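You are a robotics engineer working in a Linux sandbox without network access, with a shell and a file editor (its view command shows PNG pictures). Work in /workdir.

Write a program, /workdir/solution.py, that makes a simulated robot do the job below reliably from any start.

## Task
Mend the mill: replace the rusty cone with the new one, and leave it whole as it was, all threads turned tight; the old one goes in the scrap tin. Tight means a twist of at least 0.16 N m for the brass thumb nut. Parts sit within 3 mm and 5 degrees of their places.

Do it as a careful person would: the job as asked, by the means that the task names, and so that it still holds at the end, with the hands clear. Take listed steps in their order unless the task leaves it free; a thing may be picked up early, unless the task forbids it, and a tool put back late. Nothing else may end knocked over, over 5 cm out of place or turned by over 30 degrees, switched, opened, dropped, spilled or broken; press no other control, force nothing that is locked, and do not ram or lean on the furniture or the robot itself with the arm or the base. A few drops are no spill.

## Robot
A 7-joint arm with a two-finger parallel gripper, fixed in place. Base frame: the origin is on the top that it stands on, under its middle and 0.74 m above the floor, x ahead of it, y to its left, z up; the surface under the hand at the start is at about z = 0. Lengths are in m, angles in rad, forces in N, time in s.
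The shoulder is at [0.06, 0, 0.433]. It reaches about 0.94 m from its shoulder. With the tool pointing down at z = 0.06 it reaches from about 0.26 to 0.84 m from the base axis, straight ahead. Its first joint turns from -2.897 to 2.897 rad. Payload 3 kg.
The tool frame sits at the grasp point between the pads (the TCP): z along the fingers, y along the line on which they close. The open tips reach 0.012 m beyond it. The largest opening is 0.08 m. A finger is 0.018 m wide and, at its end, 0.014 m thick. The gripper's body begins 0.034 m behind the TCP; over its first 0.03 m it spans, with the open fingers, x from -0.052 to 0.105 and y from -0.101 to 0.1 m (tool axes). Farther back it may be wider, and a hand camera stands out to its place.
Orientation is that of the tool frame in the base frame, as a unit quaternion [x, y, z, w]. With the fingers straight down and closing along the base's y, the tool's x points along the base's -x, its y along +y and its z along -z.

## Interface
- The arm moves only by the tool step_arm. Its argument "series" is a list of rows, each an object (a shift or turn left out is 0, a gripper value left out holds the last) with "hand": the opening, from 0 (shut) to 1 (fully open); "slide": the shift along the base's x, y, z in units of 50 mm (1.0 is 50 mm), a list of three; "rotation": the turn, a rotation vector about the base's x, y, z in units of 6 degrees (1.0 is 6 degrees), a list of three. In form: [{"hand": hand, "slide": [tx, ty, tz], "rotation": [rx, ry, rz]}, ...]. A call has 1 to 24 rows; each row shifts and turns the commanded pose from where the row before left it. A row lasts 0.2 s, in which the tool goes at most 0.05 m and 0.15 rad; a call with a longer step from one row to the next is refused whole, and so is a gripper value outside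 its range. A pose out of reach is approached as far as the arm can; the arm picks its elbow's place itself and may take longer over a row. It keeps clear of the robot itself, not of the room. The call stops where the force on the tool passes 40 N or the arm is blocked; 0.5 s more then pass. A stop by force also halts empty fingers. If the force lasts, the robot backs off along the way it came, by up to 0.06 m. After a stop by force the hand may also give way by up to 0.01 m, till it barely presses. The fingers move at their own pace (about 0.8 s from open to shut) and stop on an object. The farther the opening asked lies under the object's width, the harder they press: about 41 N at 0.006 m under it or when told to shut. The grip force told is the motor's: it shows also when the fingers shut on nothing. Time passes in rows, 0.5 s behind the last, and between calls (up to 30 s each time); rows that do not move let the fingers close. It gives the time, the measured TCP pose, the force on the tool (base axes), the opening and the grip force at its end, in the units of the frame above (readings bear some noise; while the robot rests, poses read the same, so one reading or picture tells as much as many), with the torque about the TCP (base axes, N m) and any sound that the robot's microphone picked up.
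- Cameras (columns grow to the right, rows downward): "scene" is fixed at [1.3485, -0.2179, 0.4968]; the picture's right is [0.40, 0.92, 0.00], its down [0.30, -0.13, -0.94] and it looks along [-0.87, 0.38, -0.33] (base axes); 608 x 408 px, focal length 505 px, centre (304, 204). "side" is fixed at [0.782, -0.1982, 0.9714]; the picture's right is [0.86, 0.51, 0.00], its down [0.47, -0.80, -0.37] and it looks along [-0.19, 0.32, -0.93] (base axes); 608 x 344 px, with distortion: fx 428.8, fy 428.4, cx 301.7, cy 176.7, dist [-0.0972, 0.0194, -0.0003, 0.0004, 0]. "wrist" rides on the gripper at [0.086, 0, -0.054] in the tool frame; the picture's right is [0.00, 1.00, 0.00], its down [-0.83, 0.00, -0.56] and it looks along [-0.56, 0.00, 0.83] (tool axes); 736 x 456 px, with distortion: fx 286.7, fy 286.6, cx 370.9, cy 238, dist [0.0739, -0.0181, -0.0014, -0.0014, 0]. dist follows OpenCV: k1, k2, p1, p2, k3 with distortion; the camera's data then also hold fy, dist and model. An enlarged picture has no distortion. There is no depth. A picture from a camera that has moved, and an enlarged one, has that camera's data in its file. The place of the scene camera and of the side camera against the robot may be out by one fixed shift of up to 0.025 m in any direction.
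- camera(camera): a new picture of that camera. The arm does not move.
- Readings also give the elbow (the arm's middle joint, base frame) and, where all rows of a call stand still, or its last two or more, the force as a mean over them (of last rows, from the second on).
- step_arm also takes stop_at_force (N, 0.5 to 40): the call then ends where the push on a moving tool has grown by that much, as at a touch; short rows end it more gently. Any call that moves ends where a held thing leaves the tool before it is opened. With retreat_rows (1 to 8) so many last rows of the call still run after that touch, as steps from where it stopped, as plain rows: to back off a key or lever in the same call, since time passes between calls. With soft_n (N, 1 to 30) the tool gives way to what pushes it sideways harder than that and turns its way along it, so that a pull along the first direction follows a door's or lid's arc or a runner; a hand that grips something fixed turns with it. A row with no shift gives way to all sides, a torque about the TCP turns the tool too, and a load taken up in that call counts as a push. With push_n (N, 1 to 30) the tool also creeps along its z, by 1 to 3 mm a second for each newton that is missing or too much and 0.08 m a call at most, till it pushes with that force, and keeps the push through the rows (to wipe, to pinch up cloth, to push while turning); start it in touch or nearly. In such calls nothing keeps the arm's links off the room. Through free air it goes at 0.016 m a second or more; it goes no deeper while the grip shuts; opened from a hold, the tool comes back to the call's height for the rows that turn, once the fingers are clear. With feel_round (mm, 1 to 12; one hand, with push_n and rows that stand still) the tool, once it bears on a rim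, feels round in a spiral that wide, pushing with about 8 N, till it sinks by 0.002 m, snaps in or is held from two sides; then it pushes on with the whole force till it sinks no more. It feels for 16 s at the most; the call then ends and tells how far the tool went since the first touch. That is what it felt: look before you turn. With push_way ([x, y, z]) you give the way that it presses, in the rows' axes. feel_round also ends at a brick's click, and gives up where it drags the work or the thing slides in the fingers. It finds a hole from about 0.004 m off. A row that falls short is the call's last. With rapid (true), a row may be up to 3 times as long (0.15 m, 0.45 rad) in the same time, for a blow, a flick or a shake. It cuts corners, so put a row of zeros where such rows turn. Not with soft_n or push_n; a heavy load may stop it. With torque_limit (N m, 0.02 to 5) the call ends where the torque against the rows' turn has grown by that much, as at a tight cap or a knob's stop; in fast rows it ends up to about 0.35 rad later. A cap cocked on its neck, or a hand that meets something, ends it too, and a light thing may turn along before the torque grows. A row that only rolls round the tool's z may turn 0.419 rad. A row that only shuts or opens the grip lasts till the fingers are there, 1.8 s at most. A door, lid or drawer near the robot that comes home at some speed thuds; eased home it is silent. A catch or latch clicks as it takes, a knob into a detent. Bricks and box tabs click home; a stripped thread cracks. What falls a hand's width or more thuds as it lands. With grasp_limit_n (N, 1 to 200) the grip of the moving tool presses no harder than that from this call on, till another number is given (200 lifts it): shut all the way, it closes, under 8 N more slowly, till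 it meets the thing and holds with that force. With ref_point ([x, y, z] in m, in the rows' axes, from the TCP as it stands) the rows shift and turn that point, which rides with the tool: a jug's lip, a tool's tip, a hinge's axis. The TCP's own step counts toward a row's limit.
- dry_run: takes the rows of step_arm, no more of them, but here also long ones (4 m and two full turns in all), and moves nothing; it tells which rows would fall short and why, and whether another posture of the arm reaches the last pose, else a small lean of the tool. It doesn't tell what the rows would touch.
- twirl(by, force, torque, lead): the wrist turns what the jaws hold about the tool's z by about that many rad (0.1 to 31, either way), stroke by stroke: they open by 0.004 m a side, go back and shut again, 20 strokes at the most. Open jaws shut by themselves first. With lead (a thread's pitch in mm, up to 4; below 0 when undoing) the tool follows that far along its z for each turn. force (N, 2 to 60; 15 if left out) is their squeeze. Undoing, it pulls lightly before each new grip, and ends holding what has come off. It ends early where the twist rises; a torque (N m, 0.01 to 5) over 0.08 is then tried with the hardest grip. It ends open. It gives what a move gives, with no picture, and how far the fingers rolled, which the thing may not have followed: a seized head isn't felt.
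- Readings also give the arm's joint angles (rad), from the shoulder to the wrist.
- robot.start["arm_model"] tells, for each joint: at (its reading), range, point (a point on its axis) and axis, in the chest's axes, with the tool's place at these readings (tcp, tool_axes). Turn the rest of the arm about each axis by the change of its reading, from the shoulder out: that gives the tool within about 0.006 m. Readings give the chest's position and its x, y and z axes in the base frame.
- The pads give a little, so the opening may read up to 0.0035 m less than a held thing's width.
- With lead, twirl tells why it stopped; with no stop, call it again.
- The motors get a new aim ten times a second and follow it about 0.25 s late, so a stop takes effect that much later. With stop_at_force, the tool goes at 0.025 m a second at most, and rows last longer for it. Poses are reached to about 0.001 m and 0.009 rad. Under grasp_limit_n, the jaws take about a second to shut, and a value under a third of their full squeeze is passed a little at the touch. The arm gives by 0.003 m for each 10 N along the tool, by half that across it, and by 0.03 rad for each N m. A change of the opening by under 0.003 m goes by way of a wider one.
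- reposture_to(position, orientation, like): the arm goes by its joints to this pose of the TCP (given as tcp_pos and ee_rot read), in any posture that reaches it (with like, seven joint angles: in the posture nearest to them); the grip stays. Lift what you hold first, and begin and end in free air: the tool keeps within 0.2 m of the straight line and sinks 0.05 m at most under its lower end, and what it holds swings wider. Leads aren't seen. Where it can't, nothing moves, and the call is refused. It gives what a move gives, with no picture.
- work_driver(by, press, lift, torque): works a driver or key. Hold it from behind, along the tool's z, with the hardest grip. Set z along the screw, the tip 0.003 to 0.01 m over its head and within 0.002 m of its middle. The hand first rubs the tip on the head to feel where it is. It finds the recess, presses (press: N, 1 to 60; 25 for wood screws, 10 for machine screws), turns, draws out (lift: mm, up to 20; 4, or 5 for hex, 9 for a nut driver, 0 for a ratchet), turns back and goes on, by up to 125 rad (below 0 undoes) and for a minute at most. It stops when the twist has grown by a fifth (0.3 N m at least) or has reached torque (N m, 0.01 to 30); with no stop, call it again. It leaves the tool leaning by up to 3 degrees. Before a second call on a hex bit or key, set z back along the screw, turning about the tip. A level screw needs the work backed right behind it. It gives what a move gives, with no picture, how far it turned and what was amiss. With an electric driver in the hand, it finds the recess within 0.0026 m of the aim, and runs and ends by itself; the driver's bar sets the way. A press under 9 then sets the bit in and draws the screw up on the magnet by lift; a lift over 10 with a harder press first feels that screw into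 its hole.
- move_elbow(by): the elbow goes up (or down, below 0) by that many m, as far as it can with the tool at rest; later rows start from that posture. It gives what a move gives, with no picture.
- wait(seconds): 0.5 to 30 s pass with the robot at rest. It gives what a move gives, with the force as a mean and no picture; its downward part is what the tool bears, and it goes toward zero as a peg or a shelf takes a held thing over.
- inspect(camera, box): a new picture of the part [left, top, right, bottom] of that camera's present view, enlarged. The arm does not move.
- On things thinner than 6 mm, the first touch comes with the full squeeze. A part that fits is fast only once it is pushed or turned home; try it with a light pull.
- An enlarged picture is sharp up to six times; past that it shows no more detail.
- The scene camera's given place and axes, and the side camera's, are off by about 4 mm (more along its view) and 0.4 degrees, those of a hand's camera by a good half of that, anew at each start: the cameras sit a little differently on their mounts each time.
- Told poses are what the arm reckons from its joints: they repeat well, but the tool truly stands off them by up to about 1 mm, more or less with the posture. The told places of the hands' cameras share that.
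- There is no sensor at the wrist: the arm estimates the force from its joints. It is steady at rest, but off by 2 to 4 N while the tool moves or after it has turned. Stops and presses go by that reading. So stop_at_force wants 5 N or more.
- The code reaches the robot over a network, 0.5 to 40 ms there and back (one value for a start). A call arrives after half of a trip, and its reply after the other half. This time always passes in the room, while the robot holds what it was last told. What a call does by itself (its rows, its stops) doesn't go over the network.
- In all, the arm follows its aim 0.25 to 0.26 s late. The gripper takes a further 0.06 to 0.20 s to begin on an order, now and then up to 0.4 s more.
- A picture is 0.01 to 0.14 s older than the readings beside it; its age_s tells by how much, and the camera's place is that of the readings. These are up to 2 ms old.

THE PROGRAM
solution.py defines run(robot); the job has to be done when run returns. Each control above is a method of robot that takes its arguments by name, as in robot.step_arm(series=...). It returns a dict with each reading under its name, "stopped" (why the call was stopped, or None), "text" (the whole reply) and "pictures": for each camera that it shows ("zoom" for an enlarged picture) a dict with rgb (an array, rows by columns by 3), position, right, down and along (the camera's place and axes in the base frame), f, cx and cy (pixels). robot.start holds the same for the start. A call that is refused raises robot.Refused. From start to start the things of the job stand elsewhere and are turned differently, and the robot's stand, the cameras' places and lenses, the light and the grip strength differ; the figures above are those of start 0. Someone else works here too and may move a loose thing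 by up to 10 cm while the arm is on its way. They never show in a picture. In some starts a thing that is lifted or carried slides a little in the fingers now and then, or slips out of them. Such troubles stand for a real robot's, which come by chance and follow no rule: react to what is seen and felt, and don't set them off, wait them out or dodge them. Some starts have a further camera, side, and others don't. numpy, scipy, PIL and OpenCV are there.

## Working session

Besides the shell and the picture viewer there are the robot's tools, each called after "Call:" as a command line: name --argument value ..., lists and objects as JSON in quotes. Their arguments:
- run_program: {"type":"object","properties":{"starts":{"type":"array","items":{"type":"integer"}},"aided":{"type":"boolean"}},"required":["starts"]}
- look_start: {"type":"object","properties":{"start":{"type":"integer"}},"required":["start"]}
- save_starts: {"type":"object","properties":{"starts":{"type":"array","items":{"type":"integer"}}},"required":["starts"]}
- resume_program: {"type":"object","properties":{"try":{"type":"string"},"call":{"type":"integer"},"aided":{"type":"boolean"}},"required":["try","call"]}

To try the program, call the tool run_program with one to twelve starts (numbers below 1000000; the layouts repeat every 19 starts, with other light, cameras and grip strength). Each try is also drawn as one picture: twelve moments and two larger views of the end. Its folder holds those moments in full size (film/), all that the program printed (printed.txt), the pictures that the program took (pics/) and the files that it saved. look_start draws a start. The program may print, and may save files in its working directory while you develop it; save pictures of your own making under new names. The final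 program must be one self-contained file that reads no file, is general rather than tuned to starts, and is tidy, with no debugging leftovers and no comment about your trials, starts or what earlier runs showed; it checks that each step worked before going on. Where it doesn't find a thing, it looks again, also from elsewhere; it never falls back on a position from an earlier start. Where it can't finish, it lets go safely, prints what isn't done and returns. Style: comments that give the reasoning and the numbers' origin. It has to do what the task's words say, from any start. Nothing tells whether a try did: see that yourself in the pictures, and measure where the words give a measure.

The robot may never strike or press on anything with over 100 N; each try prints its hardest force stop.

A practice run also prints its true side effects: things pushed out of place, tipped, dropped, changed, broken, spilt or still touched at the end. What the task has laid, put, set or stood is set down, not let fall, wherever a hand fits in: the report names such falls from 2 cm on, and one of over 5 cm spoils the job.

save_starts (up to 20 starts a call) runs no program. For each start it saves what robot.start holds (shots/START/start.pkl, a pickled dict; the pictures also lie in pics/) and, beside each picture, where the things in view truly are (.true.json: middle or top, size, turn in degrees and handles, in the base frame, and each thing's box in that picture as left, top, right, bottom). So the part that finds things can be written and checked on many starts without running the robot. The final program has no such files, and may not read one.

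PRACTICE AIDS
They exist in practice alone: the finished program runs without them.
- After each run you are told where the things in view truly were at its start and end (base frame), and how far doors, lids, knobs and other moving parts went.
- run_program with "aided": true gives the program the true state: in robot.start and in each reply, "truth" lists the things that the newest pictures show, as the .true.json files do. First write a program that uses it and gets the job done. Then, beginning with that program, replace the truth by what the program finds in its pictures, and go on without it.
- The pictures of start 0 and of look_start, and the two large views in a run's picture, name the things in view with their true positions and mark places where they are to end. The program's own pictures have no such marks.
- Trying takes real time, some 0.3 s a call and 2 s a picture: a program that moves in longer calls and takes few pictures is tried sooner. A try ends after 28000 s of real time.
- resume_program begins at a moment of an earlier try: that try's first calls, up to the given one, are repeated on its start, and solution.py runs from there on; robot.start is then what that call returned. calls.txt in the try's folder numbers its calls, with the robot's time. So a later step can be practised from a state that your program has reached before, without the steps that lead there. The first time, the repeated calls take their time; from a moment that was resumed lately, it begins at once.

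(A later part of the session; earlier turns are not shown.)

```bash
cd /workdir && grep -l "on something outside" runs/*/log.txt | tr '\n' ' '; echo; ls runs/*/log.txt | wc -l; grep -h "on something outside" runs/0[6-9]*/log.txt | cut -c1-230 | tail -8; sed -n 44,57p runs/097_start10015/log.txt | cut -c1-220; ls runs/097_start10015/film; grep -n "def forearm" -A16 src/b_arm.py; grep -n "def posture" -A32 src/b_arm.py
```

```text
runs/043_start60/log.txt runs/097_start10015/log.txt 
181
   STOP stopped in row 12: the arm was blocked (forearm on something outside); the commanded pose is now the measured one | tcp [ 0.5298 -0.0147  0.0176] t 841.5 gap 0.0445 in <lambda> g pick grasp touch line send
   STOP stopped in row 3: the arm was blocked (forearm on something outside); the commanded pose is now the measured one | tcp [ 0.53   -0.0147  0.0176] t 842.5 gap 0.0445 in <lambda> g pick grasp touch line send
   # brass thumb nut SLID [-0.005  -0.      0.0016] by [-0.0002 -0.     -0.0006] yaw -178 tilt 32 t 800.8 tcp [ 0.5276 -0.0081  0.3799] gap 0.0286
   # brass thumb nut free [ 0.529 -0.015  0.008] yaw 105 tilt 0 t 813.5
set_down    -> True t 813.5 real 163
rescue nut   -> True t 815.9 real 164
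   best yaw nut [0.037 1.989]
  check nut moved [ 0.5 -0.9] err [ 1.  -0.5] yaw err 0.0 share 1.00
  check nut moved [-0.2  0.5] err [ 0.8 -0.1] yaw err 0.0 share 0.94
   STOP stopped in row 12: the arm was blocked (forearm on something outside); the commanded pose is now the measured one | tcp [ 0.5298 -0.0147  0.0176] t 841.5 gap 0.0445 in <lambda> g pick grasp touch line send
   STOP stopped in row 3: the arm was blocked (forearm on something outside); the commanded pose is now the measured one | tcp [ 0.53   -0.0147  0.0176] t 842.5 gap 0.0445 in <lambda> g pick grasp touch line send
touched    [ 0.53   -0.0147  0.0176] yaw 114.5 F [0.8, -1.4, 0.0] gap 0.0445 q [ 0.1  0.8 -0.   2.3  0.4  0.1 -2.4] t 842.5 stopped in row 3: the arm was blocked (forearm on something 
pick nut  -> True t 846.9 real 182
   best yaw nut [0.045 0.   ]
   # brass thumb nut HELD [-0.0001 -0.0003  0.0116] yaw -8 tilt 1 t 850.4
lower      [0.5001 0.1198 0.2012] yaw 0.1 F [-0.5, -0.5, 0.2] gap 0.0291 q [ 0.7  0.2 -0.4  2.5  0.2  0.4  0.1] t 862.6 stopped in row 3: the force on the tool changed by as much a
00_583s.png
01_615s.png
02_648s.png
03_683s.png
04_720s.png
05_757s.png
06_798s.png
07_842s.png
08_887s.png
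09_934s.png
10_983s.png
11_1034s.png
57:    def forearm(self, q):
58-        """Middles and radii of balls along the forearm and round the housing that stands out along the sixth axis."""
59-        _, _, points, axes = self.forward(q)
60-        housing = points[4] + 0.07 * axes[5] - np.outer([0, 0.1], axes[4])
61-        return np.vstack([np.linspace(points[4], points[3], 5), housing]), np.array([0.07] * 5 + [0.066, 0.05])
62-
63-    def margin(self, q):
64-        """Least distance of a joint from its stop; an almost straight elbow (0.5 rad) counts as one."""
65-        return min((q - self.low).min(), (self.high - q).min(), q[3] - 0.5)
66-
67-
68-class Arm:
69-    """Moves to absolute poses. The robot takes shifts of its commanded pose, so that is tracked here."""
70-
71-    def __init__(self, robot):
72-        self.robot, self.kin = robot, Kinematics(robot.start)
73-        self.holding, self.least_gap = None, 0.0
40:    def posture(self, p, yaw, lean=0.0):
41-        """Elbow-up joint angles for a pose, or None. `yaw` counts whole turns: the last joint follows it."""
42-        goal, bearing = hand_axes(yaw, lean), self.bearing(p)
43-        roll = bearing - yaw
44-        # Damped Newton steps, from the posture in which the arm points down at a place 0.5 m ahead.
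45-        q = np.array([bearing, 0.3, 0.0, 2.1, -lean * np.sin(roll), 0.7 + 0.7 * lean * np.cos(roll), roll])
46-        stiff = np.array([1.0, 1.0, 0.15, 1.0, 0.7, 1.0, 1.0])      # the third joint swings the elbow out
47-        for _ in range(40):
48-            tcp, axes, points, joints = self.forward(q)
49-            error = np.r_[p - tcp, 0.3 * cv2.Rodrigues(goal @ axes.T)[0].ravel()]
50-            if np.abs(error).max() < 3e-4:
51-                return q if self.margin(q) > 0.1 else None
52-            J = np.vstack([np.cross(joints, tcp - points).T, 0.3 * joints.T]) * stiff
53-            step = stiff * (J.T @ np.linalg.solve(J @ J.T + 2e-4 * np.eye(6), error))
54-            q = q + step * min(1.0, 0.4 / np.abs(step).max())
55-        return None
56-
57-    def forearm(self, q):
58-        """Middles and radii of balls along the forearm and round the housing that stands out along the sixth axis."""
59-        _, _, points, axes = self.forward(q)
60-        housing = points[4] + 0.07 * axes[5] - np.outer([0, 0.1], axes[4])
61-        return np.vstack([np.linspace(points[4], points[3], 5), housing]), np.array([0.07] * 5 + [0.066, 0.05])
62-
63-    def margin(self, q):
64-        """Least distance of a joint from its stop; an almost straight elbow (0.5 rad) counts as one."""
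65-        return min((q - self.low).min(), (self.high - q).min(), q[3] - 0.5)
66-
67-
68-class Arm:
69-    """Moves to absolute poses. The robot takes shifts of its commanded pose, so that is tracked here."""
70-
71-    def __init__(self, robot):
72-        self.robot, self.kin = robot, Kinematics(robot.start)
```

View /workdir/runs/097_start10015/film/07_842s.png

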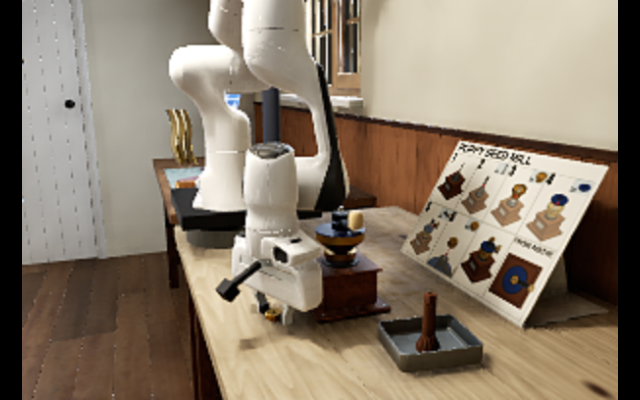

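```bash
cd /workdir && cmp solution.py bak/final7.py && echo final7
```

```text
final7
```

Call:
run_program --starts '[11001,11002,11003,11004,11005,11006,11007,11008,11009,11010,11011,11012]'

```text
start 11001: the program ran to its end; ended at 730 s after 426 calls; force stops 0; side effects: none; picture: runs/098_start11001/film.png
truly, at the start (base frame, m): new cone middle [0.715, 0.081, 0.045], turned -3.0 degrees; brass hopper middle [0.55, 0.12, 0.117], turned 0.0 degrees; hopper lid middle [0.55, 0.12, 0.146], turned 0.0 degrees; mill crank middle [0.585, 0.12, 0.176], turned 0.0 degrees; brass thumb nut middle [0.55, 0.12, 0.182], turned 0.0 degrees; scrap top [0.792, 0.193, 0.004], turned 0.0 degrees
truly, at the end (base frame, m): new cone middle [0.55, 0.12, 0.128], turned 0.0 degrees; brass hopper middle [0.55, 0.119, 0.117], turned 1.0 degrees; hopper lid middle [0.549, 0.12, 0.146], turned -1.0 degrees; mill crank middle [0.585, 0.12, 0.176], turned 0.0 degrees; brass thumb nut middle [0.55, 0.12, 0.182], turned -179.0 degrees; rusty cone middle [0.766, 0.184, 0.049], turned 95.0 degrees; scrap top [0.792, 0.193, 0.004], turned 0.0 degrees; poppy mill leaflet middle [0.635, 0.398, 0.133], turned 0.0 degrees; scrap tin middle [0.792, 0.193, 0.015], turned 0.0 degrees
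looking for the hopper
The mill is mended, its nut is tight, and the rusty cone is in the tin.

start 11002: the program ran to its end; ended at 699 s after 406 calls; force stops 0; side effects: none; picture: runs/098_start11002/film.png
truly, at the start (base frame, m): new cone middle [0.686, 0.104, 0.045], turned 143.0 degrees; brass hopper middle [0.5, 0.12, 0.117], turned 0.0 degrees; hopper lid middle [0.5, 0.12, 0.146], turned 0.0 degrees; mill crank middle [0.535, 0.12, 0.176], turned 0.0 degrees; brass thumb nut middle [0.5, 0.12, 0.182], turned 0.0 degrees; scrap top [0.748, 0.241, 0.004], turned 4.0 degrees; poppy mill leaflet middle [0.383, 0.38, 0.133], turned 8.0 degrees
truly, at the end (base frame, m): new cone middle [0.5, 0.12, 0.128], turned 90.0 degrees; brass hopper middle [0.5, 0.12, 0.117], turned 1.0 degrees; hopper lid middle [0.5, 0.12, 0.146], turned 0.0 degrees; mill crank middle [0.535, 0.12, 0.176], turned 0.0 degrees; brass thumb nut middle [0.5, 0.12, 0.182], turned -180.0 degrees; rusty cone middle [0.749, 0.24, 0.049], turned -81.0 degrees; scrap top [0.748, 0.241, 0.004], turned 4.0 degrees; poppy mill leaflet middle [0.383, 0.38, 0.133], turned 8.0 degrees; scrap tin middle [0.748, 0.241, 0.015], turned 4.0 degrees
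The mill is mended, its nut is tight, and the rusty cone is in the tin.

start 11003: the program ran to its end; ended at 715 s after 411 calls; force stops 0; side effects: none; picture: runs/098_start11003/film.png
truly, at the start (base frame, m): new cone middle [0.648, 0.04, 0.045], turned 80.0 degrees; brass hopper middle [0.5, 0.12, 0.117], turned 0.0 degrees; hopper lid middle [0.5, 0.12, 0.146], turned 0.0 degrees; mill crank middle [0.535, 0.12, 0.176], turned 0.0 degrees; brass thumb nut middle [0.5, 0.12, 0.182], turned 0.0 degrees; scrap top [0.711, 0.179, 0.004], turned 83.0 degrees; poppy mill leaflet middle [0.496, 0.46, 0.133], turned -1.0 degrees
truly, at the end (base frame, m): new cone middle [0.5, 0.12, 0.128], turned 90.0 degrees; brass hopper middle [0.5, 0.12, 0.117], turned 1.0 degrees; hopper lid middle [0.501, 0.12, 0.146], turned 0.0 degrees; mill crank middle [0.535, 0.12, 0.176], turned 0.0 degrees; brass thumb nut middle [0.5, 0.12, 0.182], turned -179.0 degrees; rusty cone middle [0.71, 0.178, 0.049], turned -178.0 degrees; scrap top [0.711, 0.179, 0.004], turned 83.0 degrees; scrap tin middle [0.711, 0.179, 0.015], turned 83.0 degrees; poppy mill leaflet middle [0.496, 0.46, 0.133], turned -1.0 degrees
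The mill is mended, its nut is tight, and the rusty cone is in the tin.

start 11004: the program ran to its end; ended at 697 s after 401 calls; force stops 0; side effects: none; picture: runs/098_start11004/film.png
truly, at the start (base frame, m): new cone middle [0.415, 0.364, 0.045], turned -175.0 degrees; brass hopper middle [0.304, 0.403, 0.117], turned 45.0 degrees; hopper lid middle [0.304, 0.403, 0.146], turned 45.0 degrees; mill crank middle [0.329, 0.428, 0.176], turned 45.0 degrees; brass thumb nut middle [0.304, 0.403, 0.182], turned 45.0 degrees; scrap top [0.607, 0.516, 0.004], turned 21.0 degrees
truly, at the end (base frame, m): new cone middle [0.304, 0.403, 0.128], turned -135.0 degrees; brass hopper middle [0.303, 0.403, 0.117], turned 46.0 degrees; hopper lid middle [0.304, 0.403, 0.146], turned 45.0 degrees; mill crank middle [0.329, 0.428, 0.176], turned 45.0 degrees; brass thumb nut middle [0.304, 0.403, 0.182], turned 105.0 degrees; rusty cone middle [0.606, 0.515, 0.049], turned -151.0 degrees; scrap top [0.607, 0.516, 0.004], turned 21.0 degrees; poppy mill leaflet middle [0.055, 0.497, 0.133], turned 47.0 degrees
The mill is mended, its nut is tight, and the rusty cone is in the tin.

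start 11005: the program ran to its end; ended at 717 s after 417 calls; force stops 0; side effects: none; picture: runs/098_start11005/film.png
truly, at the start (base frame, m): new cone middle [0.759, 0.1, 0.045], turned -28.0 degrees; brass hopper middle [0.55, 0.12, 0.117], turned 0.0 degrees; hopper lid middle [0.55, 0.12, 0.146], turned 0.0 degrees; mill crank middle [0.585, 0.12, 0.176], turned 0.0 degrees; brass thumb nut middle [0.55, 0.12, 0.182], turned 0.0 degrees; scrap top [0.804, -0.015, 0.004], turned -9.0 degrees
truly, at the end (base frame, m): new cone middle [0.55, 0.12, 0.128], turned 0.0 degrees; brass hopper middle [0.549, 0.12, 0.117], turned 2.0 degrees; hopper lid middle [0.55, 0.12, 0.146], turned 0.0 degrees; mill crank middle [0.585, 0.121, 0.176], turned 0.0 degrees; brass thumb nut middle [0.55, 0.12, 0.182], turned -179.0 degrees; rusty cone middle [0.803, -0.017, 0.049], turned 148.0 degrees; scrap top [0.804, -0.015, 0.004], turned -9.0 degrees; poppy mill leaflet middle [0.525, 0.379, 0.133], turned -13.0 degrees; scrap tin middle [0.804, -0.015, 0.015], turned -9.0 degrees
looking for the tin
The mill is mended, its nut is tight, and the rusty cone is in the tin.

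start 11006: the program ran to its end; ended at 704 s after 405 calls; force stops 0; side effects: none; picture: runs/098_start11006/film.png
truly, at the start (base frame, m): new cone middle [0.319, 0.415, 0.045], turned -80.0 degrees; brass hopper middle [0.198, 0.368, 0.117], turned 45.0 degrees; hopper lid middle [0.198, 0.368, 0.146], turned 45.0 degrees; mill crank middle [0.223, 0.393, 0.176], turned 45.0 degrees; brass thumb nut middle [0.198, 0.368, 0.182], turned 45.0 degrees; scrap top [0.399, 0.552, 0.004], turned -55.0 degrees; poppy mill leaflet middle [-0.061, 0.467, 0.133], turned 38.0 degrees
truly, at the end (base frame, m): new cone middle [0.198, 0.368, 0.128], turned -45.0 degrees; brass hopper middle [0.198, 0.367, 0.117], turned 46.0 degrees; hopper lid middle [0.197, 0.368, 0.146], turned 45.0 degrees; mill crank middle [0.223, 0.393, 0.176], turned 45.0 degrees; brass thumb nut middle [0.198, 0.368, 0.182], turned -137.0 degrees; rusty cone middle [0.398, 0.55, 0.049], turned -136.0 degrees; scrap top [0.399, 0.552, 0.004], turned -55.0 degrees; poppy mill leaflet middle [-0.061, 0.467, 0.133], turned 38.0 degrees; scrap tin middle [0.399, 0.552, 0.015], turned -55.0 degrees
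The mill is mended, its nut is tight, and the rusty cone is in the tin.

start 11007: the program ran to its end; ended at 734 s after 425 calls; force stops 0; side effects: none; picture: runs/098_start11007/film.png
truly, at the start (base frame, m): new cone middle [-0.01, -0.521, 0.045], turned -85.0 degrees; brass hopper middle [0.12, -0.35, 0.117], turned -90.0 degrees; hopper lid middle [0.12, -0.35, 0.146], turned -90.0 degrees; mill crank middle [0.12, -0.385, 0.176], turned -90.0 degrees; brass thumb nut middle [0.12, -0.35, 0.182], turned -90.0 degrees; scrap top [0.168, -0.705, 0.004], turned -59.0 degrees; poppy mill leaflet middle [0.466, -0.438, 0.133], turned -92.0 degrees
truly, at the end (base frame, m): new cone middle [0.12, -0.35, 0.128], turned 180.0 degrees; brass hopper middle [0.12, -0.35, 0.117], turned -89.0 degrees; hopper lid middle [0.12, -0.35, 0.146], turned -90.0 degrees; mill crank middle [0.12, -0.385, 0.176], turned -90.0 degrees; brass thumb nut middle [0.12, -0.35, 0.182], turned -30.0 degrees; rusty cone middle [0.17, -0.704, 0.049], turned -156.0 degrees; scrap top [0.168, -0.705, 0.004], turned -59.0 degrees; poppy mill leaflet middle [0.466, -0.438, 0.133], turned -92.0 degrees
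The mill is mended, its nut is tight, and the rusty cone is in the tin.

start 11008: the program ran to its end; ended at 703 s after 397 calls; force stops 0; side effects: none; picture: runs/098_start11008/film.png
truly, at the start (base frame, m): new cone middle [0.155, 0.497, 0.045], turned -72.0 degrees; brass hopper middle [0.233, 0.403, 0.117], turned 45.0 degrees; hopper lid middle [0.233, 0.403, 0.146], turned 45.0 degrees; mill crank middle [0.258, 0.428, 0.176], turned 45.0 degrees; brass thumb nut middle [0.233, 0.403, 0.182], turned 45.0 degrees; scrap top [0.367, 0.623, 0.004], turned 176.0 degrees
truly, at the end (base frame, m): new cone middle [0.234, 0.403, 0.128], turned -45.0 degrees; brass hopper middle [0.233, 0.402, 0.117], turned 47.0 degrees; hopper lid middle [0.233, 0.403, 0.146], turned 44.0 degrees; mill crank middle [0.258, 0.428, 0.176], turned 45.0 degrees; brass thumb nut middle [0.233, 0.403, 0.182], turned -135.0 degrees; rusty cone middle [0.369, 0.622, 0.049], turned -131.0 degrees; scrap top [0.367, 0.623, 0.004], turned 176.0 degrees; poppy mill leaflet middle [0.064, 0.68, 0.133], turned 48.0 degrees; scrap tin middle [0.367, 0.623, 0.015], turned 176.0 degrees
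The mill is mended, its nut is tight, and the rusty cone is in the tin.

start 11009: the program ran to its end; ended at 691 s after 402 calls; force stops 0; side effects: none; picture: runs/098_start11009/film.png
truly, at the start (base frame, m): new cone middle [0.606, -0.322, 0.045], turned 109.0 degrees; brass hopper middle [0.403, -0.233, 0.117], turned -45.0 degrees; hopper lid middle [0.403, -0.233, 0.146], turned -45.0 degrees; mill crank middle [0.428, -0.258, 0.176], turned -45.0 degrees; brass thumb nut middle [0.403, -0.233, 0.182], turned -45.0 degrees; scrap top [0.616, -0.498, 0.004], turned -23.0 degrees
truly, at the end (base frame, m): new cone middle [0.403, -0.233, 0.128], turned 44.0 degrees; brass hopper middle [0.403, -0.234, 0.117], turned -44.0 degrees; hopper lid middle [0.403, -0.233, 0.146], turned -45.0 degrees; mill crank middle [0.428, -0.258, 0.176], turned -46.0 degrees; brass thumb nut middle [0.403, -0.233, 0.182], turned 15.0 degrees; rusty cone middle [0.598, -0.481, 0.049], turned 91.0 degrees; scrap top [0.616, -0.498, 0.004], turned -23.0 degrees; poppy mill leaflet middle [0.594, -0.103, 0.133], turned -43.0 degrees
The mill is mended, its nut is tight, and the rusty cone is in the tin.

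start 11010: the program ran to its end; ended at 1096 s after 589 calls; force stops 0; side effects: none; picture: runs/098_start11010/film.png
truly, at the start (base frame, m): new cone middle [0.689, 0.083, 0.045], turned 46.0 degrees; brass hopper middle [0.55, 0.12, 0.117], turned 0.0 degrees; hopper lid middle [0.55, 0.12, 0.146], turned 0.0 degrees; mill crank middle [0.585, 0.12, 0.176], turned 0.0 degrees; brass thumb nut middle [0.55, 0.12, 0.182], turned 0.0 degrees; scrap top [0.835, 0.056, 0.004], turned -71.0 degrees
truly, at the end (base frame, m): new cone middle [0.55, 0.12, 0.128], turned -1.0 degrees; brass hopper middle [0.55, 0.12, 0.117], turned 0.0 degrees; hopper lid middle [0.55, 0.12, 0.146], turned -1.0 degrees; mill crank middle [0.585, 0.12, 0.176], turned -1.0 degrees; brass thumb nut middle [0.55, 0.12, 0.182], turned 180.0 degrees; rusty cone middle [0.81, 0.052, 0.049], turned 149.0 degrees; scrap top [0.835, 0.056, 0.004], turned -71.0 degrees; poppy mill leaflet middle [0.55, 0.369, 0.133], turned -14.0 degrees
the crank slipped out of the fingers
looking for the crank
the lid slipped out of the fingers
looking for the lid
The mill is mended, its nut is tight, and the rusty cone is in the tin.

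start 11011: the program ran to its end; ended at 769 s after 438 calls; force stops 0; side effects: none; picture: runs/098_start11011/film.png
truly, at the start (base frame, m): new cone middle [0.431, -0.2, 0.045], turned -54.0 degrees; brass hopper middle [0.332, -0.233, 0.117], turned -45.0 degrees; hopper lid middle [0.332, -0.233, 0.146], turned -45.0 degrees; mill crank middle [0.357, -0.258, 0.176], turned -45.0 degrees; brass thumb nut middle [0.332, -0.233, 0.182], turned -45.0 degrees; scrap top [0.47, -0.395, 0.004], turned 133.0 degrees; poppy mill leaflet middle [0.594, -0.127, 0.133], turned -53.0 degrees
truly, at the end (base frame, m): new cone middle [0.333, -0.233, 0.128], turned -134.0 degrees; brass hopper middle [0.332, -0.233, 0.117], turned -44.0 degrees; hopper lid middle [0.332, -0.234, 0.146], turned -45.0 degrees; mill crank middle [0.358, -0.258, 0.176], turned -44.0 degrees; brass thumb nut middle [0.332, -0.233, 0.182], turned 17.0 degrees; rusty cone middle [0.469, -0.393, 0.049], turned 122.0 degrees; scrap top [0.47, -0.395, 0.004], turned 133.0 degrees; poppy mill leaflet middle [0.594, -0.127, 0.133], turned -53.0 degrees; scrap tin middle [0.47, -0.395, 0.015], turned 133.0 degrees
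looking for the nut
The mill is mended, its nut is tight, and the rusty cone is in the tin.

start 11012: the program ran to its end; ended at 841 s after 453 calls; force stops 0; side effects: none; picture: runs/098_start11012/film.png
truly, at the start (base frame, m): new cone middle [0.432, 0.011, 0.045], turned -58.0 degrees; brass hopper middle [0.45, 0.12, 0.117], turned 0.0 degrees; hopper lid middle [0.45, 0.12, 0.146], turned 0.0 degrees; mill crank middle [0.485, 0.12, 0.176], turned 0.0 degrees; brass thumb nut middle [0.45, 0.12, 0.182], turned 0.0 degrees; scrap top [0.698, 0.007, 0.004], turned -39.0 degrees
truly, at the end (base frame, m): new cone middle [0.45, 0.12, 0.128], turned -90.0 degrees; brass hopper middle [0.45, 0.12, 0.117], turned 1.0 degrees; hopper lid middle [0.45, 0.12, 0.146], turned -15.0 degrees; mill crank middle [0.485, 0.12, 0.176], turned 0.0 degrees; brass thumb nut middle [0.45, 0.12, 0.182], turned -180.0 degrees; rusty cone middle [0.695, 0.007, 0.049], turned 137.0 degrees; scrap top [0.698, 0.007, 0.004], turned -39.0 degrees; poppy mill leaflet middle [0.431, 0.338, 0.133], turned -12.0 degrees; scrap tin middle [0.698, 0.007, 0.015], turned -39.0 degrees
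looking for the lid
The mill is mended, its nut is tight, and the rusty cone is in the tin.
```

```bash
cd /workdir && python - <<'E'
import cv2,numpy as np
ts=[]
for s in range(11001,11013):
    im=cv2.imread('runs/098_start%d/film.png'%s)[600:,:640]
    im=cv2.resize(im,(440,275),interpolation=cv2.INTER_AREA); cv2.putText(im,str(s),(20,22),0,0.7,(0,255,255),2); ts.append(im)
cv2.imwrite('m.png',np.vstack([np.hstack(ts[i:i+3]) for i in range(0,12,3)]))
E
cmp solution.py runs/098_start11012/solution.py && echo "same file as tried"; grep -n -i "open(\|pickle\|truth\|# dev\|\blog(\|\bst(\|\btr(\|trial\|TODO\|start [0-9]" solution.py; grep -n "^import\|^from" solution.py; sed -n 1,22p solution.py
```

```text
same file as tried
502:    trials = (np.indices(2 * counts + 1).reshape(len(x), -1).T - counts) * spans / np.maximum(counts, 1)
504:    for batch in np.array_split(trials, len(trials) // 4000 + 1):
507:    x = trials[np.concatenate(scores).argmax()]
940:    log, green = np.log(rgb + 8), rgb[..., 1] - 200
17:from contextlib import suppress
18:from itertools import product
19:from typing import NamedTuple
21:import cv2
22:import numpy as np
23:from scipy import ndimage
24:from scipy.optimize import least_squares
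25:from scipy.spatial.transform import Rotation
"""Mend the poppy mill: swap its rusty cone for the new one and screw the mill tight again.

On the mill's spindle sit, from below, the cone, the hopper, the lid, the crank and the thumb nut. The program
  1. finds the mill, the scrap tin and the new cone with the wrist camera, and maps the bare table round them,
  2. unscrews the nut, and stands the nut, the crank, the lid and the hopper on the table,
  3. stands the rusty cone in the tin,
  4. puts on the new cone, the hopper, the lid and the crank, turned as it was, and feels that they are seated,
  5. runs the nut down and tightens it.
A loose part is looked at just before it is taken. One that has been moved or has slipped out of the fingers is
searched for, and is stood up again if it has fallen over.

Lengths are in m, angles in rad and forces in N, in the base frame; the table top is z = 0. A part's `foot` is the
point where its axis meets its underside. The hand's `yaw` is the way its camera looks, and its `lean` is its tilt
about the line on which the fingers close.
"""

from contextlib import suppress
from itertools import product
from typing import NamedTuple

import cv2
import numpy as np
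```

View /workdir/m.png

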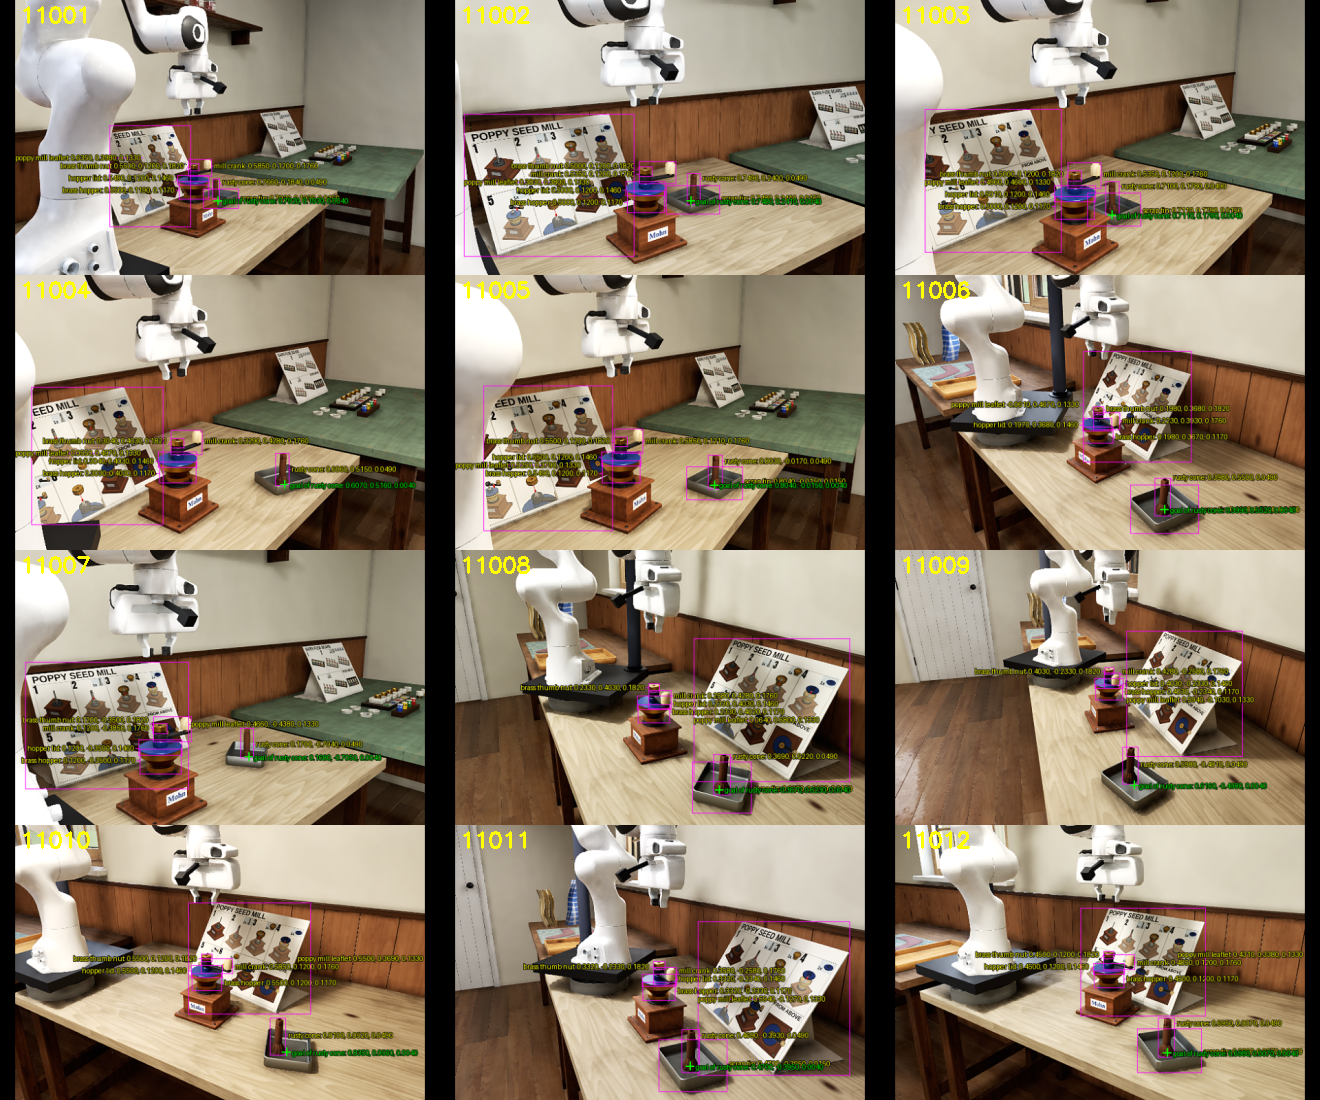

